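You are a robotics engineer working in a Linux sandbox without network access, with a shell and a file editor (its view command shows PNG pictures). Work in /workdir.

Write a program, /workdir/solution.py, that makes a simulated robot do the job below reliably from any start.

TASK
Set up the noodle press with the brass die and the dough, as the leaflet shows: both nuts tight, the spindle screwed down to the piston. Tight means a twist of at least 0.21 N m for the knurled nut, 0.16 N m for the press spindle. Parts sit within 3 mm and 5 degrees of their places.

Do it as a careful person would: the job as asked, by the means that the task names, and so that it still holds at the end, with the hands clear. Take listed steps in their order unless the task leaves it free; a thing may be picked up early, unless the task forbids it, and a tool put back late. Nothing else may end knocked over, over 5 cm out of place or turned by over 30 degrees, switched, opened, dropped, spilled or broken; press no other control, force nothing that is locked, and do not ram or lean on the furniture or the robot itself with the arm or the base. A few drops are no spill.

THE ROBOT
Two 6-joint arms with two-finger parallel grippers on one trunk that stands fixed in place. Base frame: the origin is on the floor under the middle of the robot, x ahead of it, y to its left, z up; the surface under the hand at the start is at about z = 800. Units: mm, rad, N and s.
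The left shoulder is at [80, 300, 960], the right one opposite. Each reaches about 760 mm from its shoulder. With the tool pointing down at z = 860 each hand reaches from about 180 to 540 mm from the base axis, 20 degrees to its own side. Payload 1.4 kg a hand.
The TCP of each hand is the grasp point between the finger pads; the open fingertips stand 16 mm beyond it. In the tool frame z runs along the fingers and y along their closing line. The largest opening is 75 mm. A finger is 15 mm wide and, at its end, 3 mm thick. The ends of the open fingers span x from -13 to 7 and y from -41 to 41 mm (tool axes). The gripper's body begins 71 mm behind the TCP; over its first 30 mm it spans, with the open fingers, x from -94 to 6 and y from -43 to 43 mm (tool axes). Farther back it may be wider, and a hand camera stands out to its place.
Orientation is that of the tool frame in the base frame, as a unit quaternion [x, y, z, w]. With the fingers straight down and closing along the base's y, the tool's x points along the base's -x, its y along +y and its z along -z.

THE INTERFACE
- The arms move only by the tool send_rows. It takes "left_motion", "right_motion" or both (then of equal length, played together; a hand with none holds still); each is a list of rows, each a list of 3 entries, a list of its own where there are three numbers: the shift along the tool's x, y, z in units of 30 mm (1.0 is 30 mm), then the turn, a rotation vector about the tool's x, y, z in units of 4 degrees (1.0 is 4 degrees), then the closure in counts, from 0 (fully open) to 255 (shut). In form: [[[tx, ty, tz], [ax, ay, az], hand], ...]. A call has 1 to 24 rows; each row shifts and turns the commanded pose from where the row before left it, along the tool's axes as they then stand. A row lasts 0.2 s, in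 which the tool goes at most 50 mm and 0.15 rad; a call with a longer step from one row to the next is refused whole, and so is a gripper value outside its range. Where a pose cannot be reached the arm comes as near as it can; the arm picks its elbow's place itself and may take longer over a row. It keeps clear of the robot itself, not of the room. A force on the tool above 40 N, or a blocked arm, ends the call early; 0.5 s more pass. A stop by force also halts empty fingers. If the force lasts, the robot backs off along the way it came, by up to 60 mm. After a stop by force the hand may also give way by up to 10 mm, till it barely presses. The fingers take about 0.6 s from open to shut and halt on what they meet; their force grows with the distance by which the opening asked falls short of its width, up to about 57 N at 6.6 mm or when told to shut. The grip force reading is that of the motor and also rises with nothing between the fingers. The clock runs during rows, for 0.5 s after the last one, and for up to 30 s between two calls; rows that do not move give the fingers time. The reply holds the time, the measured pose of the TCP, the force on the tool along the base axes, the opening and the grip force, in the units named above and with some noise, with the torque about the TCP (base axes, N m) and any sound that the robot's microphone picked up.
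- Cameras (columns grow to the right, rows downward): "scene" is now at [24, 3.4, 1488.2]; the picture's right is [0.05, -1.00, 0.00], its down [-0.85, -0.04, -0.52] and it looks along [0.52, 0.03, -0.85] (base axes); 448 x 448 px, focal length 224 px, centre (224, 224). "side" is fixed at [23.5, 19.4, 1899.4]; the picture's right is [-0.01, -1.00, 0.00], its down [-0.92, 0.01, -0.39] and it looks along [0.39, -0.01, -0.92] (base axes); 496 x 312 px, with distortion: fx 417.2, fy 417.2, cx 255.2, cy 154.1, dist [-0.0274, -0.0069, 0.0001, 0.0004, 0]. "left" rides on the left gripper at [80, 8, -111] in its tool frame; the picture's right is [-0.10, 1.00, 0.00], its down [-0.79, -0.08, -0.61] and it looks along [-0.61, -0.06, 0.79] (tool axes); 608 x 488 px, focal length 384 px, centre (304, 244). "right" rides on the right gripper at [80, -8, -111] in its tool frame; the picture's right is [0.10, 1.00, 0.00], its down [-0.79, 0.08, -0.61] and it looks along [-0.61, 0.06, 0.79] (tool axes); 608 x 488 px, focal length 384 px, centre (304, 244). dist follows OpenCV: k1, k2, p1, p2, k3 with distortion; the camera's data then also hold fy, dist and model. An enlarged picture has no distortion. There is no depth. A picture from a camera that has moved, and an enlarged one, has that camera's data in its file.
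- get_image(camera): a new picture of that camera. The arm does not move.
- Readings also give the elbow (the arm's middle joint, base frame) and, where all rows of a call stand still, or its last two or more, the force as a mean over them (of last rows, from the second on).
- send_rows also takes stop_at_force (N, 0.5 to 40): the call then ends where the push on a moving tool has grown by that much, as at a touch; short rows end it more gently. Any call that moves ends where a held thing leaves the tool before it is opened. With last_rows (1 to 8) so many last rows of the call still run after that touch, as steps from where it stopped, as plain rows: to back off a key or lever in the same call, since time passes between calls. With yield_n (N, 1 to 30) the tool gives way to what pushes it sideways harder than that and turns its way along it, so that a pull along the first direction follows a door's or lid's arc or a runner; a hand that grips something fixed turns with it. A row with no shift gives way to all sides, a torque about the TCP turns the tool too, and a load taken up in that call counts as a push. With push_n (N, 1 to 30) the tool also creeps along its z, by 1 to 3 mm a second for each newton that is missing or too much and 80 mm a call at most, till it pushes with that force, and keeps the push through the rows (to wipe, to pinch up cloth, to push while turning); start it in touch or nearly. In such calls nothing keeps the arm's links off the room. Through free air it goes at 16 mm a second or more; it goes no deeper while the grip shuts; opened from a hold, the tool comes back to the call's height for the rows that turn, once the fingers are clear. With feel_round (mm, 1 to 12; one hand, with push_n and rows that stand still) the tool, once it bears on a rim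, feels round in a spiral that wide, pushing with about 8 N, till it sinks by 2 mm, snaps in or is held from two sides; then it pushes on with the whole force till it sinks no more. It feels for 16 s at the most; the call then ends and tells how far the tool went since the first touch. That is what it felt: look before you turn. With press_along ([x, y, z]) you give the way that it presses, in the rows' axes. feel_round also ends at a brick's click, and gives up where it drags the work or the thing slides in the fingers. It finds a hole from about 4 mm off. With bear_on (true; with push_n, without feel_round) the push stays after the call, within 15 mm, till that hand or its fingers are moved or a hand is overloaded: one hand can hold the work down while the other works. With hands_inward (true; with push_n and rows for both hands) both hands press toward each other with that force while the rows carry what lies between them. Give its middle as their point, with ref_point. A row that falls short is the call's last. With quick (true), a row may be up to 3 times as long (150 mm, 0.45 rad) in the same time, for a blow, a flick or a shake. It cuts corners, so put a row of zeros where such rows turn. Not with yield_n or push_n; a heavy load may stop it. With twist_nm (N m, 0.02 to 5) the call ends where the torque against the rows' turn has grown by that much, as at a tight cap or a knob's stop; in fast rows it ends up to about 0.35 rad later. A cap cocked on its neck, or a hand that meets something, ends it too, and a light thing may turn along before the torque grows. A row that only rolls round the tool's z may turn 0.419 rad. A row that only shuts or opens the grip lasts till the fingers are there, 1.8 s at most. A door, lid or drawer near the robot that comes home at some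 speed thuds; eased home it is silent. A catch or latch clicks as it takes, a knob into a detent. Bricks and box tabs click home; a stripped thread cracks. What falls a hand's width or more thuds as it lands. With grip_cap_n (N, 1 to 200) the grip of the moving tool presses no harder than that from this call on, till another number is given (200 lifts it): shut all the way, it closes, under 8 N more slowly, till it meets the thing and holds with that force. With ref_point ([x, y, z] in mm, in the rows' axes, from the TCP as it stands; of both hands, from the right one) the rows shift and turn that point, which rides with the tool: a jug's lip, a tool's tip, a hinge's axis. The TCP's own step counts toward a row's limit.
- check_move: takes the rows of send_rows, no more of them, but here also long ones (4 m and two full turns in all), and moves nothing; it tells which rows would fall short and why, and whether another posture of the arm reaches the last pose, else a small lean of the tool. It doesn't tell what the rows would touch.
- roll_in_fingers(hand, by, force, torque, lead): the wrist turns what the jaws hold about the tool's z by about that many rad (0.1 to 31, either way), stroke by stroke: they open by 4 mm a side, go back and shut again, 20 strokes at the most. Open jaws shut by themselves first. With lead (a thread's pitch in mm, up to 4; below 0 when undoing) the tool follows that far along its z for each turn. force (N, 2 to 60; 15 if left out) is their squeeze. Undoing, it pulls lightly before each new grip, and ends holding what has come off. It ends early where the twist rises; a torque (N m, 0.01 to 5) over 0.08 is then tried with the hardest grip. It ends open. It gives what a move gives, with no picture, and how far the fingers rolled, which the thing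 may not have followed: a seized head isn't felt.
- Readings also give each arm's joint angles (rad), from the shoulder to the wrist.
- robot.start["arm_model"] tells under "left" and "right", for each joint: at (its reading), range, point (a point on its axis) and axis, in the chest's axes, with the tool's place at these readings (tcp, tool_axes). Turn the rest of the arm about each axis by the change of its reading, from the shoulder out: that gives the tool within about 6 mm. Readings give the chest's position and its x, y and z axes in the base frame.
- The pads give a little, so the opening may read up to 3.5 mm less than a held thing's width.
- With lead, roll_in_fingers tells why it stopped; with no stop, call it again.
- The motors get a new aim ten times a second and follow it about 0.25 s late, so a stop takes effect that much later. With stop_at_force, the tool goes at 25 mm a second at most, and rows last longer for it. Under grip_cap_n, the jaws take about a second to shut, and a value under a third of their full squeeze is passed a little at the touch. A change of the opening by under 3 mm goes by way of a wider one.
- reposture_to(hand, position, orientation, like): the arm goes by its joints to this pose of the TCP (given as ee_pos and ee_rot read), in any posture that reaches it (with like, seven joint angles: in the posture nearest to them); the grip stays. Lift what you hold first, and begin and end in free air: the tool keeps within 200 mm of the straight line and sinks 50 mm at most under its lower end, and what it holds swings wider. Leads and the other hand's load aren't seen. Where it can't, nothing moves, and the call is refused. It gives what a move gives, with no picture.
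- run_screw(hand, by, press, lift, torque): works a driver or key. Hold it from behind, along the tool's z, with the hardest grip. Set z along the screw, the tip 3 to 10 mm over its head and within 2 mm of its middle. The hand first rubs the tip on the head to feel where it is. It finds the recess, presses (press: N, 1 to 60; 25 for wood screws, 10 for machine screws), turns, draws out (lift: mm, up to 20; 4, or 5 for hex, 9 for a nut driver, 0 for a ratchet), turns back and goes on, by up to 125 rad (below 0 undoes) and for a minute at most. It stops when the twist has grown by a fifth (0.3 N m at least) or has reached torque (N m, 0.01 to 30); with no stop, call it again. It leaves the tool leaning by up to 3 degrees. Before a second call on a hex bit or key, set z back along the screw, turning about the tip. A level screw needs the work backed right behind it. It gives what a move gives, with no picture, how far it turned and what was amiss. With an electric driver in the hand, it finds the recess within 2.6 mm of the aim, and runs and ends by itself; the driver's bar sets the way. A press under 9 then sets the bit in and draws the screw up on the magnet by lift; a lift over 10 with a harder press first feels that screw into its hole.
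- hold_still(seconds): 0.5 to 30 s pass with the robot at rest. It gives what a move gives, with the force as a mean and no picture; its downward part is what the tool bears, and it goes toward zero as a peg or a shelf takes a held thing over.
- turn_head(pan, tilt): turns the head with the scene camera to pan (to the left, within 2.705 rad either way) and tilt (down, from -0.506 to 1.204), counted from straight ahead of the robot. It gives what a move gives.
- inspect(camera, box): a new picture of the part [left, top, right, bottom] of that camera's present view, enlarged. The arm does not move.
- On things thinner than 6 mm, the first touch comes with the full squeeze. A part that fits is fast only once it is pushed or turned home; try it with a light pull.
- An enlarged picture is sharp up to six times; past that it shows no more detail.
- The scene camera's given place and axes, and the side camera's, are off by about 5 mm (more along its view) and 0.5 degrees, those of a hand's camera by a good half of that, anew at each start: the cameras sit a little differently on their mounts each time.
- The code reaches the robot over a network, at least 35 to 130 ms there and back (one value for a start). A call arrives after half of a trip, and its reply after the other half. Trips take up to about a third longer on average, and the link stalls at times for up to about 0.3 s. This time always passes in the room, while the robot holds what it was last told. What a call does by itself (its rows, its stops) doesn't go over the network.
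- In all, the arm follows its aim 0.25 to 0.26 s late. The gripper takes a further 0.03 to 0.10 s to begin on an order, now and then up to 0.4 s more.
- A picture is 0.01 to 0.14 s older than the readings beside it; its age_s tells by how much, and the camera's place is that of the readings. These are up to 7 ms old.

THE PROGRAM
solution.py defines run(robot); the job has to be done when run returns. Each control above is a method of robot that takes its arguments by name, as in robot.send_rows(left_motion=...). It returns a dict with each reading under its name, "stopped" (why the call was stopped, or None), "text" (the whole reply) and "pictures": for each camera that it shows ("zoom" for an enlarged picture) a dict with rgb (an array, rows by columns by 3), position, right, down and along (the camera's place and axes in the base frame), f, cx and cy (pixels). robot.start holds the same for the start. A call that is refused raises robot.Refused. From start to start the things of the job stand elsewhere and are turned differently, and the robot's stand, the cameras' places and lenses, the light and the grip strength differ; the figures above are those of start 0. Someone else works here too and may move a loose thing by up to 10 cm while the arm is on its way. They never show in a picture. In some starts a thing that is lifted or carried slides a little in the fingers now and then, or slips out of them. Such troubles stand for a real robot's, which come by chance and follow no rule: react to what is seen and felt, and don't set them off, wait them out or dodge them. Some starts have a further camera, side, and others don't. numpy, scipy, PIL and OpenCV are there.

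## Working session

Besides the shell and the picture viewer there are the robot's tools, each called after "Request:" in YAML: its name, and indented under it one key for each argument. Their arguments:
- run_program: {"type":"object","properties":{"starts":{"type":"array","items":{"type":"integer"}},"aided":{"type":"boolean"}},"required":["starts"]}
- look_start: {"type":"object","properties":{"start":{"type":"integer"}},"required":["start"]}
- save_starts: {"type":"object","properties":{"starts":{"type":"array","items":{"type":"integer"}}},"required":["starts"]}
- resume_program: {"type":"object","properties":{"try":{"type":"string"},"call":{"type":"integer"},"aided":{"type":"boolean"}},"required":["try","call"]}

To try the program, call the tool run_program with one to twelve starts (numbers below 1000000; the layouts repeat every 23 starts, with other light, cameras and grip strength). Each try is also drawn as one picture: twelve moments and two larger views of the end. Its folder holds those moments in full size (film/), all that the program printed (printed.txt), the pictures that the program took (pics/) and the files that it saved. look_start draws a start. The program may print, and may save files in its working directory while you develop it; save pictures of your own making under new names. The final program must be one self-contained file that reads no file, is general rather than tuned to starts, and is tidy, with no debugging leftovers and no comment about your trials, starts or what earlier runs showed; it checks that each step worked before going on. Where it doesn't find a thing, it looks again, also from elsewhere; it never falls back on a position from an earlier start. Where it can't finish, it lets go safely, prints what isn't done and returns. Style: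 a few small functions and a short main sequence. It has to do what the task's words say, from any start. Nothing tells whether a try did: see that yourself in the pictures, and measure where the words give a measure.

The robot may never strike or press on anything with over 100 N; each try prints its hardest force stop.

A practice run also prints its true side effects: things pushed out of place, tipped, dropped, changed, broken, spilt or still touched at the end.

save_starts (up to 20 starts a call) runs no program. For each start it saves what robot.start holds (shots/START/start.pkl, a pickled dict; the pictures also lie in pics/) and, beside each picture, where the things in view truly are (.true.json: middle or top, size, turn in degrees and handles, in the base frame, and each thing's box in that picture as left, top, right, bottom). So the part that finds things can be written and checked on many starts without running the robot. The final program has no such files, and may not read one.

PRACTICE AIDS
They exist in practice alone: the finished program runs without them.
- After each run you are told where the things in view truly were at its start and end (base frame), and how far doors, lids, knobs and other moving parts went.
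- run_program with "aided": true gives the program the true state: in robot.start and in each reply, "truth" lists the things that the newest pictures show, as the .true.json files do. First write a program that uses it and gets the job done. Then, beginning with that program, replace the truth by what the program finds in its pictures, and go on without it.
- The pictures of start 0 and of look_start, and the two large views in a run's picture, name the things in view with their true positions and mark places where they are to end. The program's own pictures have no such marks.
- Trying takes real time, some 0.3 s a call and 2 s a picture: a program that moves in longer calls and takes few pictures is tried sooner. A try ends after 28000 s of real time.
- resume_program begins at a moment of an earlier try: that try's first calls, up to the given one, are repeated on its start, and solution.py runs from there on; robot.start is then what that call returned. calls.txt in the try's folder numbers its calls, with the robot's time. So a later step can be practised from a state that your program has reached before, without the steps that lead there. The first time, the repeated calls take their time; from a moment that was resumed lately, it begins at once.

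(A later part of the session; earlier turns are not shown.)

```bash
cd /workdir; cat src/e_arm.py src/f_cell.py
```

```text
# ---------------------------------------------------------------- the arms

JOINTS = [0, 1, 3, 4, 5, 6]
FRICTION = np.array([6, 24, 18, 22, 18, 16]) * 1e-3     # how far each joint trails its aim
PLAY = np.full(6, .12 * DEG)                            # what the calibration leaves unexplained
PARKED = np.array([-.5, -.45, 1.95, 1.2, .82, -1.65])   # aside, the camera toward the middle


class Arm:
    """One arm: its kinematics, its estimated errors, and the rows that move it."""

    def __init__(self, robot, belief, name):
        self.robot, self.belief, self.name = robot, belief, name
        self.side = 1 if name == 'left' else -1
        model, chest = robot.start['arm_model'][name], robot.start['chest position']
        self.home, self.range = np.array(model['at'])[JOINTS], np.array(model['range'])[JOINTS]
        self.points = np.array(model['point'])[JOINTS] + chest
        self.axes = np.array(model['axis'])[JOINTS]
        self.axes /= norm(self.axes)[:, None]
        self.tool = frame(np.add(model['tcp'], chest), rot(rotvec(np.transpose(model['tool_axes']))))
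        self.value = np.zeros(18)                       # per joint: zero error, sag, play
        belief.add(self, np.r_[np.array([1, 2, 2, 3, 3, 3]) * DEG, np.full(6, .002), PLAY])
        self.q, self.closure, self.held, self.checked = self.home, 0, None, False
        self.leads = np.array([-FRICTION, FRICTION])    # aim less reading, going down and going up
        self.read(robot.start)
        self.aim, self.parked = self.chain(np.array([self.q, PARKED]))[0]
        self.mount = inv(self.aim) @ camera_pose(robot.start['pictures'][name])
        self.camera = Node(belief, self, self.mount, spread(2, 2.5, .3, .3))
        self.camera.cast = colour_cast(robot.start['pictures'][name]['rgb'])
        fingers = Node(belief, self, np.eye(4), spread(.3, .5))
        fingers.solids = finger_outline(self.opening)
        fit(View(robot.start['pictures'][name], self.camera), [fingers])

    def chain(self, q):
        """The tool's pose and the joints' points and axes, for one or many sets of angles."""
        turn = (np.atleast_2d(q) - self.home)[:, :, None, None]
        T, points, axes = np.tile(np.eye(4), (len(turn), 1, 1)), [], []
        for j, (point, axis) in enumerate(zip(self.points, self.axes)):
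            points.append(T[:, :3, :3] @ point + T[:, :3, 3])
            axes.append(T[:, :3, :3] @ axis)
            K, link = np.cross(np.eye(3), axis), np.tile(np.eye(4), (len(turn), 1, 1))
            link[:, :3, :3] += np.sin(turn[:, j]) * K + (1 - np.cos(turn[:, j])) * (K @ K)
            link[:, :3, 3] = point - link[:, :3, :3] @ point
            T = T @ link
        result = T @ self.tool, np.stack(points, 1), np.stack(axes, 1)
        return result if np.ndim(q) == 2 else [item[0] for item in result]

    def load(self, q):
        """Roughly the torque of the arm's own weight on each joint, N m."""
        _, points, axes = self.chain(q)
        arms = points[..., None, 1:, :] - points[..., :, None, :]
        masses = np.triu(np.tile([.5, 1., .8, .5, .6], (6, 1)))
        return .0098 * (np.cross(arms, -UP) * axes[..., None, :] * masses[..., None]).sum((-1, -2))

    def true(self, q):
        return q + self.value[:6] + self.value[6:12] * self.load(q) + self.value[12:]

    def solve(self, poses, start=None):
        """The angles that give these poses, and by how much they fall short."""
        poses = np.reshape(poses, (-1, 4, 4))
        q = np.tile(self.home if start is None else start, (len(poses), 1))
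        if start is None:
            dx, dy = (poses[:, :2, 3] - 120 * poses[:, :2, 2] - self.points[0, :2]).T
            q[:, 0] = np.arctan2(dy, dx) * self.axes[0, 2]
        for _ in range(25):
            T, points, axes = self.chain(q)
            miss = np.c_[poses[:, :3, 3] - T[:, :3, 3],
                         200 * rotvec(poses[:, :3, :3] @ np.swapaxes(T[:, :3, :3], 1, 2))]
            if norm(miss).max() < .01:
                break
            J = np.concatenate([np.cross(axes, T[:, None, :3, 3] - points), 200 * axes], 2)
            step = np.linalg.solve(J @ np.swapaxes(J, 1, 2) + 30 * np.eye(6), J @ miss[..., None])[..., 0]
            q = np.clip(q + step / np.maximum(abs(step).max(1, keepdims=True) / .5, 1), *self.range.T)
        return q, norm(miss)

    def angles(self, poses, start=None):
        """The readings at which the tool truly has these poses, and the room left to the limits."""
        q, miss = self.solve(poses, start)
        q = 2 * q - self.true(q)
        low = np.maximum(self.range[:, 0], [-9, -9, .45, -9, .25, -9])
        high = np.minimum(self.range[:, 1], [9, 9, 2.7, 9, 2.9, 9])
        return q, np.where(miss < .5, np.minimum(q - low, high - q).min(1), -1)

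    @staticmethod
    def changed(value, change):
        return value + change

    def pose(self):
        if self.cached[0] is not self.value:
            self.cached = self.value, self.chain(self.true(self.q))
        return self.cached[1][0]

    def corners(self):
        return np.vstack([solid.corners for solid in self.solids])

    def jacobian(self):
        self.pose()
        _, points, axes = self.cached[1]
        twists = np.c_[np.cross(axes, ORIGIN - points), axes].T
        J = np.zeros((6, len(self.belief.cov)))
        J[:, self.slots] = np.c_[twists, twists * self.load(self.q), twists]
        return J

    def locate(self, reading, joints=None):
        """Takes in a reading of the tool's pose and, if given, the coarser one of the joints."""
        q = self.solve(reading, self.q)[0][0]
        if joints is not None:
            T, points, axes = self.chain(q)
            J = np.c_[np.cross(axes, T[:3, 3] - points), 70 * axes]
            q = q + np.linalg.solve(J @ J.T / 150 ** 2 + np.eye(6), np.array(joints)[JOINTS] - q)
        keep = np.exp(-abs(q - self.q) / .2 - 1e-3)
        self.belief.loosen(self.slots[12:], PLAY * np.sqrt(1 - keep ** 2), keep)
        self.q, self.value, self.cached = q, self.value * np.r_[np.ones(12), keep], (None, None)

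    def read(self, reply):
        def own(key):
            return np.array(reply[f'{self.name}_{key}'], float)
        self.locate(frame(own('ee_pos'), Rotation.from_quat(own('ee_rot')).as_matrix()), own('joint angles'))
        self.force, self.torque = own('ft_force'), own('ft_torque')
        self.opening = float(own('opening'))
        self.solids = hand_solids(round(self.opening))

    def rows_to(self, aims):
        """Rows that lead the commanded pose through these poses, in steps that are allowed."""
        rows, passed = [], [self.aim]
        for aim in aims:
            start = passed[-1]
            whole = inv(start) @ aim
            count = int(max(norm(whole[:3, 3]) / 48, norm(rotvec(whole[:3, :3])) / .145)) + 1
            for k in range(1, count + 1):
                passed.append(between(start, aim, k / count))
                step = inv(passed[-2]) @ passed[-1]
                rows.append([(step[:3, 3] / 30).tolist(), (rotvec(step[:3, :3]) / (4 * DEG)).tolist(),
                             int(self.closure)])
        return rows, passed

    def send(self, aims, **options):
        """Plays commanded poses, one a row. Returns why the arm stopped early, or None."""
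        rows, passed = self.rows_to(aims)
        for first in range(0, len(rows), 24):
            reply = self.robot.send_rows(**{self.name + '_motion': rows[first:first + 24]}, **options)
            self.read(reply)
            self.aim = passed[min(first + 24, len(rows))]
            stopped = reply['stopped'] or ('out of reach' if 'out of reach' in reply['text'] else None)
            if stopped:
                self.resync()
                return stopped
        return None

    def follow(self, path, rest=2, free=True, **options):
        """Moves along joint angles, one set a row, each joint led by what its friction takes.
        A move in free air also teaches how much that is."""
        aims, start, way = [], self.q, np.zeros(6)
        for step, q in zip(np.diff([start, *path], axis=0), path):
            way = np.clip(way + step / .004, -1, 1)
            lead = self.leads.mean(0) + way * np.ptp(self.leads, axis=0) / 2
            aims.append(np.clip(q + lead, self.range[:, 0] + .01, self.range[:, 1] - .01))
        stopped = self.send(self.chain(np.array(aims + aims[-1:] * rest))[0], **options)
        if free and not stopped:
            way = np.where(abs(way) == 1, way, np.sign(self.q - start) * (abs(self.q - start) > .006))
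            self.leads += .4 * (way == [[-1], [1]]) * (aims[-1] - self.q - self.leads).clip(-.03, .03)
            half = np.clip(np.ptp(self.leads, axis=0) / 2, .6 * FRICTION, 1.8 * FRICTION)
            self.leads = self.leads.mean(0) + np.array([-half, half])
        return stopped

    def sweep(self, stations, speed=40., **options):
        """Moves through sets of joint angles, easing in and out; speed is in mm a row."""
        stations = np.vstack([self.q, stations])
        poses = self.chain(stations)[0]
        turns = norm(rotvec(poses[1:, :3, :3] @ np.swapaxes(poses[:-1, :3, :3], 1, 2)))
        lengths = np.maximum(norm(np.diff(poses[:, :3, 3], axis=0)), 330 * turns) + 1e-6
        marks = np.r_[0, np.cumsum(lengths)]
        count = int(marks[-1] / speed) + 2
        pace = np.cumsum(np.minimum(np.minimum(np.arange(count), np.arange(count)[::-1]) + .7, 2))
        path = np.array([np.interp(pace / pace[-1] * marks[-1], marks, q) for q in stations.T]).T
        return self.follow(path, **options)

    def glide(self, goal, speed=15., **options):
        """Moves the tool straight to a pose."""
        start = self.pose()
        count = int(norm(goal[:3, 3] - start[:3, 3]) / 25) + 1
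        path, room = self.angles([between(start, goal, k / count) for k in range(1, count + 1)], self.q)
        if room.min() < -.15:
            raise Failed(f'the {self.name} hand cannot reach')
        return self.sweep(path, speed, **options)

    def above(self, q, height):
        """These readings with the fingertips higher by the shoulder alone."""
        T, points, axes = self.chain(q)
        return q + np.eye(6)[1] * height / np.cross(axes[1], apply(T, TIP) - points[1])[2]

    def rise(self, height, speed=8., **options):
        """Moves up or down by the shoulder alone; friction keeps the other joints where they are."""
        path = np.linspace(self.q, self.above(self.q, height), int(abs(height) / speed) + 2)
        return self.follow(path[1:], **options)

    def nudge(self, change):
        """Shifts some joints a little. They stick and slip, so each backs off and comes in anew."""
        goal, back = self.q + change, -.022 * np.sign(abs(change))
        self.follow([goal + back, goal + back, goal + back / 2, goal])

    def wiggle(self, radius):
        """Circles the wrist while the shoulder keeps pressing, so that a held part finds its seat."""
        middle = self.solve(self.aim, self.q)[0][0]
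        middle[3:5] = (self.q + self.leads.mean(0))[3:5]
        row = np.arange(1, 25)[:, None]
        size = np.interp(row, [0, 2, 15, 23], [0, 1, 1, 0]) * (FRICTION + radius / 185)
        circle = np.eye(6)[3] * np.cos(row * np.pi / 4) + np.eye(6)[4] * np.sin(row * np.pi / 4)
        self.send(self.chain(middle + size * circle)[0])

    def resync(self):
        """Gives the arm an absolute aim where it stands; a stop or a search leaves that unknown."""
        self.aim = self.chain(self.q + self.leads.mean(0))[0]
        self.read(self.robot.reposture_to(
            hand=self.name, position=self.aim[:3, 3].tolist(), like=np.insert(self.q, 2, 0).tolist(),
            orientation=Rotation.from_matrix(self.aim[:3, :3]).as_quat().tolist()))

    def grip(self, opening, force=200):
        self.closure = round(255 * (1 - np.clip(opening / 75, 0, 1)))
        self.send([self.aim], grip_cap_n=force)

    def offset(self, tool, points):
        """By how much some points of the tool would miss their places in the pose `tool` if the
        shoulder alone lowered it, and the turns of the other joints that would mend that."""
        goal, q = apply(tool, points), self.true(self.q)
        for _ in range(3):
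            q = self.above(q, (goal - apply(self.chain(q)[0], points))[:, 2].mean())
        T, pivots, axes = self.chain(q)
        miss = (goal - apply(T, points)) * (1, 1, .4)
        rates = (np.cross(axes[:, None], apply(T, points) - pivots[:, None]) * (1, 1, .4)).reshape(6, -1)
        rates -= np.outer(rates[:, 2::3].sum(1) / rates[1, 2::3].sum(), rates[1])
        rates[[0, 2, 5]] *= len(points) > 1
        change = np.linalg.solve(rates @ rates.T + 100 * np.eye(6), rates @ miss.ravel())
        return norm(miss).max(), change, abs(change) * norm(rates) / np.sqrt(len(points))

    def line_up(self, tool, points, tolerance):
        """Sets the arm so that the shoulder alone would lower some points of the tool to their goal."""
        for attempt in range(9):
            miss, change, effect = self.offset(tool, points)
            if miss < tolerance * (1 + .1 * attempt):
                break
            self.nudge(change.clip(-.08, .08) * (effect >= min(.5 * tolerance, effect.max())))


def camera_pose(picture):
    axes = np.c_[picture['right'], picture['down'], picture['along']]
    return frame(picture['position'], rot(rotvec(axes)))


def leaning(azimuth, lean):
    """The tool pointing down and, by `lean`, toward `azimuth`; the fingers close level."""
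    return rot(azimuth * UP) @ rot([0, np.pi - lean, 0])



# ---------------------------------------------------------------- the work cell

SIGHT = np.array([-.36, 0, .93])        # a hand camera's line of sight clear of the fingers


class Cell:
    """The robot, the things before it, and the ways to see them and to move among them."""

    def __init__(self, robot):
        self.robot, self.belief = robot, Belief()
        self.lenses, self.busy = robot.start['pictures'], None
        self.table = Node(self.belief, None, raised(np.eye(4), TABLE), spread(0, 1.5))
        self.arms = [Arm(robot, self.belief, name) for name in ('left', 'right')]
        self.parts = {name: Part(self.belief, name, name.replace('second ', ''))
                      for name in (*SHAPES, 'second nut')}
        self.parts['trunk'].put(self.table, self.table.pose() @ turned(np.pi / 2), np.zeros(6))
        robot.turn_head(pan=0., tilt=1.)
        picture = robot.get_image(camera='scene')['pictures']['scene']
        self.head = Node(self.belief, None, camera_pose(picture), spread(4, 6, .5, .5))
        self.head.cast = colour_cast(picture['rgb'])

    def known(self, but=()):
        return [part for part in self.parts.values() if part.known and part not in but]

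    def view(self, arm=None, points=None):
        """A picture from a hand or the head, enlarged to hold the points if any are given."""
        name, camera = (arm.name, arm.camera) if arm else ('scene', self.head)
        if points is None:
            picture = self.robot.get_image(camera=name)['pictures'][name]
            camera.cast = .7 * camera.cast + .3 * colour_cast(picture['rgb'])
        else:
            lens, seen = self.lenses[name], apply(inv(camera.pose()), points)
            size = np.array(lens['rgb'].shape[1::-1])
            pixels = size / 2 + lens['f'] * seen[:, :2] / np.maximum(seen[:, 2:], 1)
            half = size / 2 * np.clip(((np.ptp(pixels, axis=0) + 16) / size).max(), 1 / 6, 1)
            middle = np.clip((pixels.min(0) + pixels.max(0)) / 2, half, size - half)
            box = np.r_[np.ceil(middle - half), middle + half].astype(int).tolist()
            picture = self.robot.inspect(camera=name, box=box)['pictures']['zoom']
        if arm:
            arm.locate(camera_pose(picture) @ inv(arm.mount))
        return View(picture, camera)

    def match(self, view, parts, need=.3):
        return fit(view, parts, self.known(but=parts) + self.arms, need)

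    def look(self, arm, *parts, need=.3):
        """Corrects the belief by a hand's picture of these parts; tells whether they were there."""
        return self.match(self.view(arm), list(parts), need) >= need

    def press(self):
        """The stand and what is on it."""
        stand = self.parts['stand']
        return [part for part in self.parts.values() if stand in (part, part.parent)]

    def gaps(self, points, ignore=()):
        """How far each point is from the nearest thing."""
        gaps = np.full(points.shape[:-1], 85.)
        bodies = [(part, part.pose()) for part in self.known(but=ignore)]
        for part, pose in bodies + [(arm, arm.parked) for arm in self.arms if arm not in ignore]:
            local, corners = apply(inv(pose), points), part.corners()
            near = ((local > corners.min(0) - 85) & (local < corners.max(0) + 85)).all(-1)
            for solid in part.solids if near.any() else ():
                gaps[near] = np.minimum(gaps[near], solid.distance(local[near]))
        return gaps

    def clearance(self, arm, q, opening, ignore=(), load=True):
        """For each set of readings, the least gap between the arm with its load and the rest."""
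        tool, joints, _ = arm.chain(arm.true(q))
        balls = hand_balls(opening, arm.side)
        if arm.held and load:
            corners = apply(arm.held.value, arm.held.corners())
            balls = np.r_[balls, np.c_[corners, np.ones(len(corners))]]
        links = [joints[:, 4], joints[:, 3]] + [joints[:, 3] + k * (joints[:, 2] - joints[:, 3])
                                                for k in (.25, .5)]
        points = np.concatenate([apply(tool, balls[:, :3]), np.stack(links, 1)], 1)
        if not load:                                # at work the fingers may be just above things
            points[:, :32, 2] += np.tile([10, 8, 5, 2, 0, 0, 0, 0], 4)
        gaps = np.minimum(self.gaps(points, (arm, arm.held, *ignore)), points[..., 2] - self.table.pose()[2, 3])
        return (gaps - np.r_[balls[:, 3], np.full(len(links), 45)]).min(1)

    def vantage(self, arm, part, distance, like=None):
        """Readings, near to `like`, from which the hand's camera has a free view of a part."""
        middle = apply(part.pose(), part.corners()).mean(0)
        turns = [leaning(azimuth, lean) for lean in LEANS for azimuth in AZIMUTHS]
        tools = np.array([frame(middle - R @ (distance * SIGHT + arm.mount[:3, 3]), R) for R in turns])
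        q, room = arm.angles(tools)
        if room.max() <= 0:
            raise Failed(f'the {arm.name} hand cannot reach the {part.name}')
        q, eyes = q[room > 0], apply(tools[room > 0], arm.mount[None, :3, 3])
        sight = self.gaps(middle + np.linspace(.1, .9, 17)[:, None] * (eyes - middle), (part, arm, arm.held))
        cost = norm(q - (arm.q if like is None else like)) + (12 - sight.min(1)).clip(0) / 15 \
            + (30 - self.clearance(arm, q, arm.opening)).clip(0) / 8
        return q[cost.argmin()]

    def route(self, arm, goal):
        """The best of some ways over and round things to these readings."""
        best = np.inf, None
        for rise, fall, fold in np.ndindex(5, 5, 3):
            up = np.eye(6)[1] * -.15
            stations = np.array([arm.q, arm.q + rise * up, goal + fall * up, goal])
            stations[1:3, 1:3] += fold * np.array([-.2, .2])
            path = np.vstack([np.linspace(a, b, n, endpoint=False) for a, b, n in
                              zip(stations, stations[1:], (5, 16, 5))] + [goal])
            steps = norm(np.diff(arm.chain(path)[0][:, :3, 3], axis=0))
            if steps.sum() > best[0] or ((path < arm.range[:, 0]) | (path > arm.range[:, 1])).any():
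                continue
            gaps = self.clearance(arm, path, arm.opening)
            cost = steps.sum() + steps @ (35 - np.minimum(gaps[1:], gaps[:-1])).clip(0) ** 2 / 30
            if cost < best[0] and gaps.min() >= min(3, gaps[0] - 1, gaps[-1] - 1):
                best = cost, path
        if best[1] is None:
            raise Failed(f'the {arm.name} hand finds no free way')
        return best[1][1:]

    def travel(self, arm, goal, speed=40.):
        stopped = arm.sweep(self.route(arm, goal), speed)
        if stopped == 'out of reach':
            arm.sweep(self.route(arm, goal), speed)
        elif stopped:
            raise Failed(f'the {arm.name} hand was stopped on its way')

    def park(self, arm):
        """Takes an arm aside, to where its camera watches the press."""
        q = PARKED + np.random.default_rng(0).uniform(-.28, .28, (4000, 6))
        cost = norm(q - PARKED) / 8
        if self.parts['stand'].known:
            seen = apply(inv(arm.chain(arm.true(q))[0]), [apply(self.parts['stand'].pose(), 150 * UP)])
            seen = seen[:, 0] - arm.mount[:3, 3]
            cost += norm(seen / norm(seen)[:, None] - (-.5, 0, .866))
        if norm(q[cost.argmin()] - arm.q) > .25:
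            self.travel(arm, q[cost.argmin()])
        arm.parked = arm.pose()

    def watch(self, part, spot):
        """Corrects the belief by the parked arm's close-up of a place on the stand and a part there."""
        arm = self.arms[self.busy is self.arms[0]]
        points = np.r_[apply(part.pose(), part.corners()), apply(self.parts['stand'].pose(), [spot])]
        points = np.r_[points + 18, points - 18]
        return self.match(self.view(arm, points), list(dict.fromkeys([part, *self.press()])), .25) >= .25

    def use(self, arm):
        """Clears the other arm away; an arm's first job is to look at the stand, to learn its errors."""
        other, stand = self.arms[arm is self.arms[0]], self.parts['stand']
        if self.busy is not arm:
            self.park(other)
            self.look(other, *self.press())
        self.busy = arm
        if not arm.checked:
            dx, dy, _ = stand.pose()[:3, 3] - arm.points[0]
            like = frame(stand.pose()[:3, 3] + 250 * UP, leaning(np.arctan2(dy, dx), 35 * DEG))
            self.travel(arm, self.vantage(arm, stand, 380, arm.solve(like @ frame(-200 * UP))[0][0]))
            if not self.look(arm, *self.press()):
                raise Failed('the stand is not where it was')
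            arm.checked = True
```

```bash
cd /workdir; cat src/g_plan.py src/h_skills.py
```

```text
# ---------------------------------------------------------------- choosing hand and grasp

LEANS = np.array([10, 20, 28, 35, 41, 46, 52, 60, 68]) * DEG
AZIMUTHS = np.arange(36) * 10 * DEG


def grasp(kind, azimuth, lean):
    """The tool's pose in the frame of an upright part."""
    R = leaning(azimuth, lean)
    return frame([np.cos(azimuth), np.sin(azimuth), GRIPS[kind][0]] - R @ TIP, R)


def rate(cell, arm, part, pose, opening, headroom):
    """For each lean and azimuth, how well the hand holds the part at a pose; 0 if it cannot."""
    tools = pose @ np.array([grasp(part.kind, a, lean) for lean in LEANS for a in AZIMUTHS])
    merit = np.zeros(len(tools))
    outward = (tools[:, :2, 3] - arm.points[0, :2]) * tools[:, :2, 2]
    tried = np.flatnonzero(outward.sum(1) > -.3 * norm(outward))
    q, room = arm.angles(tools[tried])
    room = np.minimum(room, arm.angles(raised(tools[tried], headroom))[1] + .1)
    tried, q, room = tried[room > .04], q[room > .04], room[room > .04]
    if len(tried):
        ignore = [part] + [cell.parts['barrel']] * (part.kind == 'piston')
        gap = cell.clearance(arm, q, opening, ignore, load=False)
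        merit[tried] = np.minimum(room / .3, 1) ** .5 * np.clip(gap / 13, 0, 1)
    return merit.reshape(len(LEANS), len(AZIMUTHS))


def clockwise_room(merit):
    """For each lean and azimuth, the number of steps that the hand can go on clockwise."""
    return np.cumprod([np.roll(merit, k, 1) > .3 for k in range(20)], 0)[1:].sum(0)


def plan_move(cell, part, start, goal, thread=False):
    """The best way to take a part from one pose to another with one grasp:
    its merit, the arm, the grasp and the goal turned as it suits that grasp."""
    width, best = GRIPS[part.kind][1], (0, None, None, None)
    steps = np.arange(len(AZIMUTHS))
    allowed = np.ones((len(steps), len(steps)))
    if part.kind == 'yoke' and goal[2, 3] > TABLE + 50:     # best crosswise, with both studs in view
        allowed *= ((steps[:, None] - steps) % 18 == 0) * (.5 + .5 * abs(np.sin(AZIMUTHS)))
    if part.kind == 'spindle':
        allowed *= steps[:, None] % 9 == 0
    for arm in cell.arms:
        take = rate(cell, arm, part, start, min(width + 30, 75), 40)
        give = rate(cell, arm, part, goal, min(width + 16, 75), 25)
        if thread:
            give = give ** .3 * np.minimum(clockwise_room(give) / 13, 1)
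        merit = take[:, :, None] * give[:, None] * allowed * np.cos(LEANS / 2)[:, None, None]
        lean, a, b = np.unravel_index(merit.argmax(), merit.shape)
        if merit.max() > best[0]:
            best = (merit.max(), arm, grasp(part.kind, AZIMUTHS[a], LEANS[lean]),
                    goal @ turned(AZIMUTHS[b] - AZIMUTHS[a]))
    return best


# ---------------------------------------------------------------- taking and placing

def readings(arm, tool):
    q, room = arm.angles(tool)
    if room[0] < -.1:
        raise Failed(f'the {arm.name} hand cannot reach')
    return q[0]


def home_in(cell, arm, target, points, parts, tolerance):
    """Lines the hovering tool up over the pose that `target()` gives, looking until it is there."""
    for attempt in range(4):
        if not cell.look(arm, *parts):
            raise Failed(f'the {parts[0].name} is not where it was')
        if arm.offset(target(), points)[0] < tolerance * (1.2 + .25 * attempt):
            break
        arm.line_up(target(), points, tolerance)


def height_over(arm, tool):
    return (apply(arm.pose(), TIP) - apply(tool, TIP))[2]


def lower(arm, tool, tolerance=2.):
    """Goes down until the fingertips are at the height of a pose."""
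    for attempt in range(6):
        height = height_over(arm, tool)
        if abs(height) < tolerance * (1 + .1 * attempt):
            break
        if height < 0:
            arm.rise(8 - height)
        arm.rise(-height_over(arm, tool))


def take(cell, arm, part, hold):
    """Picks a part up with the given grasp."""
    height, width, force = GRIPS[part.kind]
    above = part.corners()[:, 2].max() - height + 9
    arm.grip(min(width + 30, 75))
    cell.travel(arm, cell.vantage(arm, part, 230, readings(arm, part.pose() @ hold)))
    part.loosen(spread(2, 0, 0, 1))
    if not cell.look(arm, part):
        raise Failed(f'the {part.name} is not where it was')
    cell.travel(arm, arm.above(readings(arm, part.pose() @ hold), above + 5), 25)
    home_in(cell, arm, lambda: part.pose() @ hold, [TIP], [part], 1.5)
    lower(arm, part.pose() @ hold)
    arm.grip(0, force)
    if not -5 < arm.opening - width < 3:
        raise Failed(f'the grip on the {part.name} missed')
    seen = inv(arm.pose()) @ part.pose()
    seen[1, 3] = 0
    part.put(arm, arm.pose() @ seen, spread(1.5, 1, 2, 2 * (part.kind in ('yoke', 'spindle'))))
    arm.held = part
    arm.glide(raised(arm.pose(), 55 if part.kind == 'spindle' else 30), 10)
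    if not cell.look(arm, part, need=.2):
        raise Failed(f'the {part.name} is not in the hand')


def let_go(cell, arm, parent, pose):
    """Opens the fingers and draws the hand back; the part is expected at the pose."""
    part = arm.held
    arm.grip(min(GRIPS[part.kind][1] + 16, 75), 200)
    part.put(parent, pose, spread(1, 1, 1, 1))
    arm.held = None
    arm.rise(35, 12)


def sight(cell, arm, part, spot):
    """Looks at the held part and its place from the hand and from the side."""
    seen = [cell.look(arm, part, *cell.press(), need=.25), cell.watch(part, spot)]
    if not any(seen):
        raise Failed(f'the {part.name} or the stand is not where it was')


def hover(cell, arm, part, spot):
    """Brings the held part just over its place; `spot` is its plan position and turn on the stand."""
    stand, touch = cell.parts['stand'], SEATS[part.kind][0]
    holes = [(-POST, 0, 0), (POST, 0, 0), (0, 16, 0)] if part.kind == 'yoke' else [(0, 0, 0)]

    def tool():
        return raised(stand.pose() @ spot, touch) @ inv(part.value)

    for height in (40, 11) if norm(arm.pose()[:3, 3] - tool()[:3, 3]) > 30 else (11,):
        cell.travel(arm, arm.above(readings(arm, tool()), height), height)
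        part.loosen(spread(1, 1, 1.5, 1))
        sight(cell, arm, part, spot[:3, 3] + touch * UP)
    checkpoint(cell, 'over_' + part.name)
    for attempt in range(4):
        if arm.offset(tool(), apply(part.value, holes))[0] < .8 + .15 * attempt:
            break
        arm.line_up(tool(), apply(part.value, holes), .6)
        sight(cell, arm, part, spot[:3, 3] + touch * UP)


def level(cell, part):
    """The height of a part's foot on the stand."""
    return apply(inv(cell.parts['stand'].pose()), part.pose()[:3, 3])[2]


def insert(cell, arm, part, spot):
    """Puts the held part into its place."""
    stand, (touch, release, rest) = cell.parts['stand'], SEATS[part.kind]
    depth = min(touch - release, 6)

    def state(tag):
        say(tag, 'pose', (inv(stand.pose() @ spot) @ part.pose())[:3, 3], 'tilt', tilt(part.pose()) / DEG, arm.force)

    for _ in range(3):
        hover(cell, arm, part, spot)
        arm.rise(touch - depth - 3 - level(cell, part), speed=4, free=False)
        state('dip')
        for radius in (2, 5, 8):
            if level(cell, part) > touch - .6 * depth:
                arm.wiggle(radius)
                state('wiggled')
        part.loosen(spread(.7, .7, 1.5, .5))
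        sight(cell, arm, part, spot[:3, 3] + touch * UP)
        state('seen')
        if level(cell, part) < touch - depth / 2:
            break
        arm.rise(14)
    else:
        raise Failed(f'the {part.name} does not go in')
    if level(cell, part) > release + 2:
        arm.rise(release - level(cell, part), speed=6, free=False)
        state('deep')


def install(cell, name):
    part, stand = cell.parts[name], cell.parts['stand']
    _, release, rest = SEATS[part.kind]
    merit, arm, hold, goal = plan_move(cell, part, part.pose(), raised(stand.pose(), release))
    say('PLAN', name, merit, arm.name, 180 - tilt(hold) / DEG)
    spot = inv(stand.pose()) @ raised(goal, -release)
    cell.use(arm)
    take(cell, arm, part, hold)
    insert(cell, arm, part, spot)
    let_go(cell, arm, stand, raised(stand.pose() @ spot, rest))
    cell.look(arm, *cell.press())
```

```bash
cd /workdir; cat dev/tail.py dev/m4.py build.py lg.sh mont.py; cat dev/lib.py dev/sim.py
```

```text
# ================================================================ DEV
import pickle,sys,types,time,base64,zlib,io,traceback
np.set_printoptions(precision=2,suppress=True,linewidth=170)
_LOG=[];_TXT=open('log.txt','w');_N=[0];_ST={}
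def say(*a):
    print('%5.0f #%d'%(_ST.get('t',0),_N[0]),*a,file=_TXT,flush=True)
class Spy:
    def __init__(s,r): s._r=r; s.start=r.start; s.Refused=r.Refused
    def __getattr__(s,n):
        f=getattr(s._r,n)
        def g(**k):
            r=f(**k);_N[0]+=1;_ST['t']=r.get('time_s',_ST.get('t',0));_ST['reply']=r
            if 'push_n' in k or 'twist_nm' in k: _ST['felt']=[l for l in r['text'].split('\n') if not l.startswith(('left_','right_','time_s','chest','head'))]
            if r.get('truth'): _ST['truth']=r['truth']
            if r.get('pictures'): _ST['pic']=list(r['pictures'].values())[0]
            if r.get('stopped'): say('STOP',n,r['stopped'])
            if 'heard' in r or 'sound' in r: say('SOUND',r.get('heard'),r.get('sound'))
            elif any(w in r.get('text','') for w in ('thud','click','crack')): say('TEXT',[l for l in r['text'].split('\n') if any(w in l for w in ('thud','click','crack'))])
            return r
        return g
class _P(pickle.Pickler):
    def persistent_id(s,o):
        if isinstance(o,Spy): return 'robot'
        if isinstance(o,(type,types.FunctionType)) and globals().get(o.__name__) is o and o.__module__==Spy.__module__: return o.__name__
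class _U(pickle.Unpickler):
    def persistent_load(s,i): return s.robot if i=='robot' else globals()[i]
    def find_class(s,m,n):
        if n=='_make': return _make
        return super().find_class(m,n)
def _make(c): return object.__new__(c)
def _reduce(s,o):
    if isinstance(o,(Cell,Belief,Node,Arm,Solid)): return _make,(type(o),),o.__dict__
    return NotImplemented
_P.reducer_override=_reduce
def _dumps(o):
    sys.modules.setdefault(_make.__module__,types.ModuleType(_make.__module__))._make=_make
    b=io.BytesIO();p=_P(b);pid=p.persistent_id;p.dump(o);return b.getvalue()
_P.persistent_id=lambda s,o,f=_P.persistent_id: None if o is _make else f(s,o)
def _loads(b,robot=None):
    u=_U(io.BytesIO(b));u.robot=robot;return u.load()
def checkpoint(cell,tag):
    cell.lenses={k:dict(f=v['f'],rgb=np.zeros(v['rgb'].shape[:2]+(0,))) for k,v in cell.lenses.items()}
    open(f'ck_{tag}.pkl','wb').write(_dumps((cell,_N[0])));say('CHECKPOINT',tag)
def _draw(v,text,flip):
    im=np.ascontiguousarray(v.rgb[...,::-1])
    if hasattr(v,'last'):
        for u,w in zip(v.last[0].pixel,v.last[1]): cv2.circle(im,tuple(int(x) for x in u*8),6,(0,255,255) if w>.3 else (0,0,255),-1,cv2.LINE_AA,3)
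    if flip: im=np.ascontiguousarray(im[::-1,::-1])
    cv2.putText(im,text,(3,14),0,.5,(255,0,255),1,cv2.LINE_AA);return im
_match=Cell.match
def _m(self,view,parts,need=.3):
    rel=lambda:[apply(inv(view.camera.pose()),p.pose()[:3,3]) for p in parts]
    state=_dumps(self) if _ST.get('keep') else None
    a=rel();q=_match(self,view,parts,need);b=rel();names='+'.join(p.name for p in parts)
    cam=getattr(view.camera.parent,'name','scene');k=len(_LOG)
    say('  fit',k,cam[0],'f%d'%view.f,parts[0].name+'+'*(len(parts)>1),'q %.2f'%q,'z %.1f'%(norm(view.last[2]) if hasattr(view,'last') else -1),*[np.round(y-x,1) for x,y in zip(a[:2],b)])
    cv2.imwrite('f%03d.jpg'%k,_draw(view,f'{k} {names} {q:.2f}',cam!='scene'))
    _LOG.append(1)
    if state: pickle.dump(dict(state=state,pic=_ST['pic'],cam=cam,parts=[p.name for p in parts]),open('s%03d.pkl'%k,'wb'))
    return q
Cell.match=_m
_line=Arm.line_up
def _s(self,tool,point,tol):
    n=_N[0];a=self.offset(tool,point)[0];_line(self,tool,point,tol)
    say('  line_up',_N[0]-n,a.round(1),'->',self.offset(tool,point)[0].round(1))
Arm.line_up=_s
_lower=lower
def lower(arm,tool,*a):
    n=_N[0];_lower(arm,tool,*a);say('  lower',_N[0]-n,(apply(arm.pose(),TIP)-apply(tool,TIP)).round(1))
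NAMES={'press stand':'stand','round noodle die':'die','flat noodle die':'spare die','press barrel':'barrel','rice dough roll':'dough','press piston':'piston','press yoke':'yoke','knurled nut':'nut','press spindle':'spindle','spindle block':'block','dough board':'board'}
def from_truth(cell):
    cell.view()
    for t in {(t['name'],t['name']=='knurled nut' and tuple(t['centre'])):t for t in cell.robot.start.get('truth',[])+_ST['truth']}.values():
        n=NAMES.get(t['name'])
        if not n: continue
        if n=='nut' and cell.parts[n].known: n='second nut'
        cell.parts[n].put(cell.table,frame((*t['centre'][:2],t['foot_top_z'][0]))@turned(t['yaw']*DEG),spread(4,0 if t['foot_top_z'][0]<802 else .7,0,2 if n in('stand','yoke','spindle','block','board') else 0))
def run(robot):
    try: dev(Spy(robot))
    except Exception: say(traceback.format_exc());print('EXC')

_send=Arm.send
def _sd(self,aims,**k):
    r=_send(self,aims,**k)
    with open('joints.txt','a') as f: print(_N[0],self.side,*self.solve(self.aim,self.q)[0][0].round(4),*self.q.round(4),*self.force,*self.torque,file=f)
    return r
Arm.send=_sd
_grip=Arm.grip
def _g(self,o,*a,**k):
    _grip(self,o,*a,**k);say('  grip',o,'->',self.opening,_ST['reply'][self.name+'_gripper_force'],'F',self.force)
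Arm.grip=_g
def truth(cell,*names):
    cell.view();say('TRUTH',*[(t['name'][-5:],t['centre'][:2],t.get('yaw'),t.get('tilt'),t.get('foot_top_z')[0]) for t in _ST.get('truth',[]) if NAMES.get(t['name']) in names])
def begin(robot):
    cell=Cell(robot)
    for arm in cell.arms:
        arm.resync();arm.glide(frame((400,300*arm.side,1050),leaning(0,25*DEG)),40);cell.park(arm)
    from_truth(cell);stand=cell.parts['stand']
    cell.match(cell.view(None,apply(stand.pose(),stand.corners())),[stand]);return cell
def refind(cell,name):
    cell.view();p=cell.parts[name]
    ts=[t for t in _ST['truth'] if NAMES.get(t['name'])==p.kind and t['foot_top_z'][0]<850]
    if not ts: return
    t=min(ts,key=lambda t:norm(p.pose()[:2,3]-t['centre'][:2]))
    say('REFIND',name,p.pose()[:3,3],t['centre'],t['tilt'])
    p.put(cell.table,frame((*t['centre'][:2],t['foot_top_z'][0]))@turned(t['yaw']*DEG),spread(2,0,0,2))
def fetch(cell,name,x=0):
    part, stand = cell.parts[name], cell.parts['stand'];_, release, rest = SEATS[part.kind]
    for attempt in range(3):
        merit, arm, hold, goal = plan_move(cell, part, part.pose(), raised(stand.pose()@frame((x,0,0)), release),part.kind in('nut','spindle'))
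        say('PLAN', name, merit, arm.name, 180 - tilt(hold) / DEG)
        spot = inv(stand.pose()) @ raised(goal, -release)
        try:
            cell.use(arm);take(cell, arm, part, hold);return arm,part,spot
        except Failed as e:
            say('FAILED',e)
            if arm.held: raise
            cell.park(arm);refind(cell,name)
def install(cell,name):
    arm,part,spot=fetch(cell,name);stand=cell.parts['stand']
    insert(cell, arm, part, spot)
    let_go(cell, arm, stand, raised(stand.pose() @ spot, SEATS[part.kind][2]))
    sight(cell,arm,part,spot[:3,3]+SEATS[part.kind][0]*UP);say('END',(inv(stand.pose()@spot)@part.pose())[:3,3],tilt(part.pose())/DEG);truth(cell,name,'stand');checkpoint(cell,name)
def stroke(arm,axis,angle,sink,**k):
    T=arm.pose();n=int(abs(angle)/(7*DEG))+1
    poses=[raised(frame(axis)@turned(angle*s)@frame(-axis)@T,-sink*s) for s in np.arange(1,n+1)/n]
    q,room=arm.angles(poses,arm.q);r=arm.follow(q,**k)
    say('  stroke',round(angle/DEG),'did',round(rotvec(arm.pose()[:3,:3]@T[:3,:3].T)[2]/DEG),'room %.2f'%room.min(),'miss',apply(arm.pose(),TIP)-apply(poses[-1],TIP),'F',arm.force,'M',arm.torque,r)
    return r
def thread(cell,name,x):
    arm,part,spot=fetch(cell,name,x);stand=cell.parts['stand'];touch=SEATS[part.kind][0];pitch=1.25 if part.kind=='nut' else 5
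    tool=lambda h:raised(stand.pose() @ spot, h) @ inv(part.value)
    def state(tag):
        part.loosen(spread(.7, .7, 1.5, .5));sight(cell,arm,part,spot[:3,3]+touch*UP)
        say(tag, 'pose', (inv(stand.pose() @ spot) @ part.pose())[:3, 3], 'tilt', tilt(part.pose()) / DEG, arm.force);truth(cell,part.kind,'stand')
    hover(cell,arm,part,spot)
    arm.rise(-height_over(arm, tool(touch - 6)), speed=4, free=False);state('dip');checkpoint(cell,'dip_'+part.name)
    axis=(stand.pose()@spot)[:3,3];first=tool(touch)
    for k in range(6):
        r=stroke(arm,axis,-90*DEG,pitch/4+(4 if k<3 else 0),free=False,twist_nm=.35);state('turned')
        w=GRIPS[part.kind][1]
        if part.kind=='spindle' and k%2==0: w=16
        arm.grip(min(max(w,56*(part.kind=='spindle'))+16,75));P=part.pose();part.put(stand,P,spread(1,1,2,3));arm.held=None
        sight(cell,arm,part,spot[:3,3]+touch*UP);say('free',(inv(stand.pose() @ spot) @ part.pose())[:3, 3], 'tilt', tilt(part.pose()) / DEG);truth(cell,part.kind)
        goal=raised(first,part.pose()[2,3]-stand.pose()[2,3]-touch)
        if part.kind=='spindle': arm.rise(28)
        stroke(arm,axis,90*DEG,0)
        if part.kind=='spindle':
            arm.sweep([arm.above(readings(arm,goal),28)]);lower(arm,goal)
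        else: arm.glide(goal)
        arm.grip(0,GRIPS[part.kind][2]);part.put(arm,part.pose(),spread(1.5,1,2,2));arm.held=part
def dev(robot):
    cell=begin(robot);_ST['keep']=1;x=cell.parts['stand'].pose()[0,3]
    if x>490:
        for n in ('die','barrel','dough','piston','yoke'): install(cell,n)
        thread(cell,'nut',POST*(1 if cell.parts['stand'].pose()[0,0]<0 else -1))
    else:
        install(cell,'yoke')
        if x>460: thread(cell,'spindle',0)
        else: thread(cell,'nut',POST*(1 if cell.parts['stand'].pose()[0,0]<0 else -1))
import sys,glob,base64,zlib
# build.py [dev-main.py [checkpoint.pkl]]
s=''.join(open(f).read() for f in sorted(glob.glob('/workdir/src/[a-z]_*.py')))
if len(sys.argv)>1:
    s+='\n_run=globals().get("run")\n'+open('/workdir/dev/tail.py').read()
    if len(sys.argv)>2: s+='CK=zlib.decompress(base64.b64decode(%r))\n'%base64.b64encode(zlib.compress(open(sys.argv[2],'rb').read()))
    s+=open(sys.argv[1]).read()
else: s=s.replace('    view.last = edges, match, state\n','')
compile(s,'solution.py','exec');open('/workdir/solution.py','w').write(s)
#!/bin/bash
# lg.sh runprefix start [grep -v pattern]
sed 's/\. / /g; s/\.\]/]/g; s/  */ /g; s/\[ /[/g; s/ \]/]/g; s/\(\.[0-9][0-9]\)[0-9]*/\1/g' runs/$1*_start$2/log.txt | grep -v -E "${3:-^$}" | cut -c1-${W:-200}
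import sys
from PIL import Image, ImageDraw
def mont(out,files,cols=3,scale=1.0):
    ims=[Image.open(f).convert('RGB') for f in files]
    ims=[i.resize((int(i.width*scale),int(i.height*scale)),Image.LANCZOS) for i in ims]
    w=max(i.width for i in ims);h=max(i.height for i in ims)
    rows=(len(ims)+cols-1)//cols
    M=Image.new('RGB',(w*cols,h*rows))
    d=ImageDraw.Draw(M)
    for k,i in enumerate(ims):
        M.paste(i,(k%cols*w,k//cols*h)); d.text((k%cols*w+3,k//cols*h+3),'/'.join(files[k].split('/')[-3::2]),fill=(255,255,0))
    M.save(out)
if __name__=='__main__':
    mont(sys.argv[1],sys.argv[4:],int(sys.argv[2]),float(sys.argv[3]))
import glob,pickle,os,sys
sys.path.insert(0,'/workdir/dev')
_src=''.join(open(f).read() for f in sorted(glob.glob('/workdir/src/[a-z]_*.py')))
_t=open('/workdir/dev/tail.py').read().replace("open('log.txt','w')","sys.stdout").replace("Cell.match=_m\n","")
open('/tmp/core_all.py','w').write(_src+_t)
exec(compile(_src+_t,'/tmp/core_all.py','exec'))
from vis0 import tile
def draw(v,k=1,flip=False,crop=None,text=None,last=None):
    im=cv2.resize(np.ascontiguousarray(v.rgb[...,::-1]),None,fx=k,fy=k,interpolation=cv2.INTER_CUBIC)
    for e,m,_ in (last or ([v.last] if hasattr(v,'last') else [])):
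        for u,w in zip(e.pixel,m): cv2.circle(im,tuple(int(x) for x in ((u+.5)*k-.5)*8),7,(0,255,255) if w>.3 else (0,0,255),-1,cv2.LINE_AA,3)
    if crop: im=im[int(crop[1]*k):int(crop[3]*k),int(crop[0]*k):int(crop[2]*k)]
    if flip: im=im[::-1,::-1]
    im=np.ascontiguousarray(im)
    if text: cv2.putText(im,text,(3,12),0,.45,(255,0,255),1,cv2.LINE_AA)
    return im
def load(run,k):
    d=pickle.load(open(glob.glob(f'/workdir/runs/{run}*/s{k:03d}.pkl')[0],'rb'));cell=_loads(d['state'])
    cam=cell.head if d['cam']=='scene' else cell.arms[d['cam']=='right'].camera
    return cell,View(d['pic'],cam),[cell.parts[n] for n in d['parts']]
class Fake:
    def __init__(s,start): s.start=start
def shape_fit(shots,kind,build,g,free,sched=(14,10,7,5,4,3,3,3),out='/workdir/v/a.png',cols=3,k=1,tiltsig=.3):
    "shots: list of (cell,view,part); part pose is free in each"
    g=dict(g)
    for it,reach in enumerate(sched):
        H=np.eye(len(free))*.5;b=np.zeros(len(free));keep=[]
        for cell,v,p in shots:
            SHAPES[kind]=build(g);E=Edges(v,[p],cell.known(but=[p])+cell.arms);E.colour[:]='any'
            off,st=v.nearest_edges(E,reach);w=st/(1+(off/(.3*reach))**2)**2;v.last=E,w,0
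            T=p.pose();Jp=(E.normal[:,:,None]*E.jacobian(v)).sum(1)[:,p.slots]
            eye=apply(inv(T),v.camera.pose()[:3,3]);pts=lambda g:np.vstack([e[:,:3] for s in build(g) for e in s.edges(eye)])
            P0=pts(g);loc=apply(inv(T),E.point);idx=norm(loc[:,None]-P0).argmin(1);Jg=[]
            for n in free:
                P1=pts({**g,n:g[n]+1e-4});Jg.append(((v.project(apply(T,P1[idx]))-E.pixel)*E.normal).sum(1)/1e-4 if len(P1)==len(P0) else 0*w)
            Jg=np.array(Jg).T.reshape(len(w),-1)*(it>0);p.acc=getattr(p,'acc',np.zeros(6))
            pw=1/spread(5,5,tiltsig,3)**2*4
            A=np.linalg.inv(Jp.T@(w[:,None]*Jp)+np.diag(pw));B=Jp.T@(w[:,None]*Jg);c=Jp.T@(w*off)-pw*p.acc
            H+=Jg.T@(w[:,None]*Jg)-B.T@A@B;b+=Jg.T@(w*off)-B.T@A@c;keep.append((A,B,c))
        dg=np.linalg.solve(H,b)
        for (cell,v,p),(A,B,c) in zip(shots,keep): d=A@(c-B@dg);p.acc=p.acc+d;p.value=p.changed(p.value,d)
        for n,d in zip(free,dg): g[n]+=d
    print(kind,{n:round(float(g[n]),2) for n in g},[round(float(v.last[1].mean()),2) for _,v,_ in shots])
    return g,[draw(v,k,flip=True) for _,v,_ in shots]
__all__=[k for k in globals() if not k.startswith('__')]
"offline smoke test: a kinematic fake robot with blank pictures"
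import sys,os,pickle,json,numpy as np
from scipy.spatial.transform import Rotation as Rot
os.makedirs('/tmp/simrun',exist_ok=True);os.chdir('/tmp/simrun')
G={'__name__':'solution'};exec(compile(open('/workdir/solution.py').read(),'/workdir/solution.py','exec'),G)
class R:
    class Refused(Exception): pass
    def __init__(s,n):
        s.start=pickle.load(open(f'/workdir/shots/{n}/start.pkl','rb'));s.st={k:v for k,v in s.start.items() if k not in('pictures','arm_model','text')}
        th={}
        for f in ('scene','left','right','side'):
            p=f'/workdir/shots/{n}/pics/000_{f}.true.json'
            if os.path.exists(p):
                for t in json.load(open(p))['things']: th[t['name'],tuple(t['centre'])]=t
        s.truth=list(th.values());s.T={h:G['frame'](s.st[h+'_ee_pos'],Rot.from_quat(s.st[h+'_ee_rot']).as_matrix()) for h in('left','right')}
        s.M={h:np.linalg.inv(s.T[h])@G['camera_pose'](s.start['pictures'][h]) for h in s.T}
    def rep(s):
        for h,T in s.T.items(): s.st[h+'_ee_pos']=T[:3,3];s.st[h+'_ee_rot']=Rot.from_matrix(T[:3,:3]).as_quat()
        return dict(s.st,text='')
    def send_rows(s,**k):
        for h in s.T:
            for t,a,c in k.get(h+'_motion',[]):
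                assert np.linalg.norm(t)*30<=50 and np.linalg.norm(a)*4*np.pi/180<=.15
                s.T[h]=s.T[h]@G['frame'](np.array(t)*30,G['rot'](np.radians(a)*4));s.st[h+'_opening']=75*(1-c/255) if c<255 else send_hook(s,h);s.st['time_s']+=.2
        s.st['time_s']+=.5;return s.rep()
    def turn_head(s,**k): return s.rep()
    def hold_still(s,**k): return s.rep()
    def reposture_to(s,hand,position,orientation,like=None): s.T[hand]=G['frame'](position,Rot.from_quat(orientation).as_matrix());return s.rep()
    def pic(s,c):
        p=dict(s.start['pictures'][c]);p['rgb']=p['rgb']*0+100
        if c in s.T:
            T=s.T[c]@s.M[c];p.update(position=T[:3,3],right=T[:3,0],down=T[:3,1],along=T[:3,2])
        return p
    def get_image(s,camera): return dict(pictures={camera:s.pic(camera)},truth=s.truth)
    def inspect(s,camera,box): return dict(pictures={'zoom':s.pic(camera)},truth=s.truth)
_loc=G['Arm'].locate;G['Arm'].locate=lambda s,r,j=None:_loc(s,r);G['FRICTION']*=.02
G['fit']=lambda *a,**k:.6
_grip=G['Arm'].grip;_init=G['Cell'].__init__;CELL=[]
def init(s,r): _init(s,r);CELL.append(s)
G['Cell'].__init__=init
def send_hook(rb,h):
    c=CELL[-1];arm=c.arms[h=='right'];p=min((p for p in c.known() if p.kind in G['GRIPS']),key=lambda p:np.linalg.norm(G['apply'](p.pose(),G['GRIPS'][p.kind][0]*G['UP'])-G['apply'](arm.pose(),G['TIP'])))
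    return G['GRIPS'][p.kind][1]-1
G['run'](R(int(sys.argv[1])));print(open('log.txt').read()[-int(sys.argv[2]) if len(sys.argv)>2 else -3000:])
```

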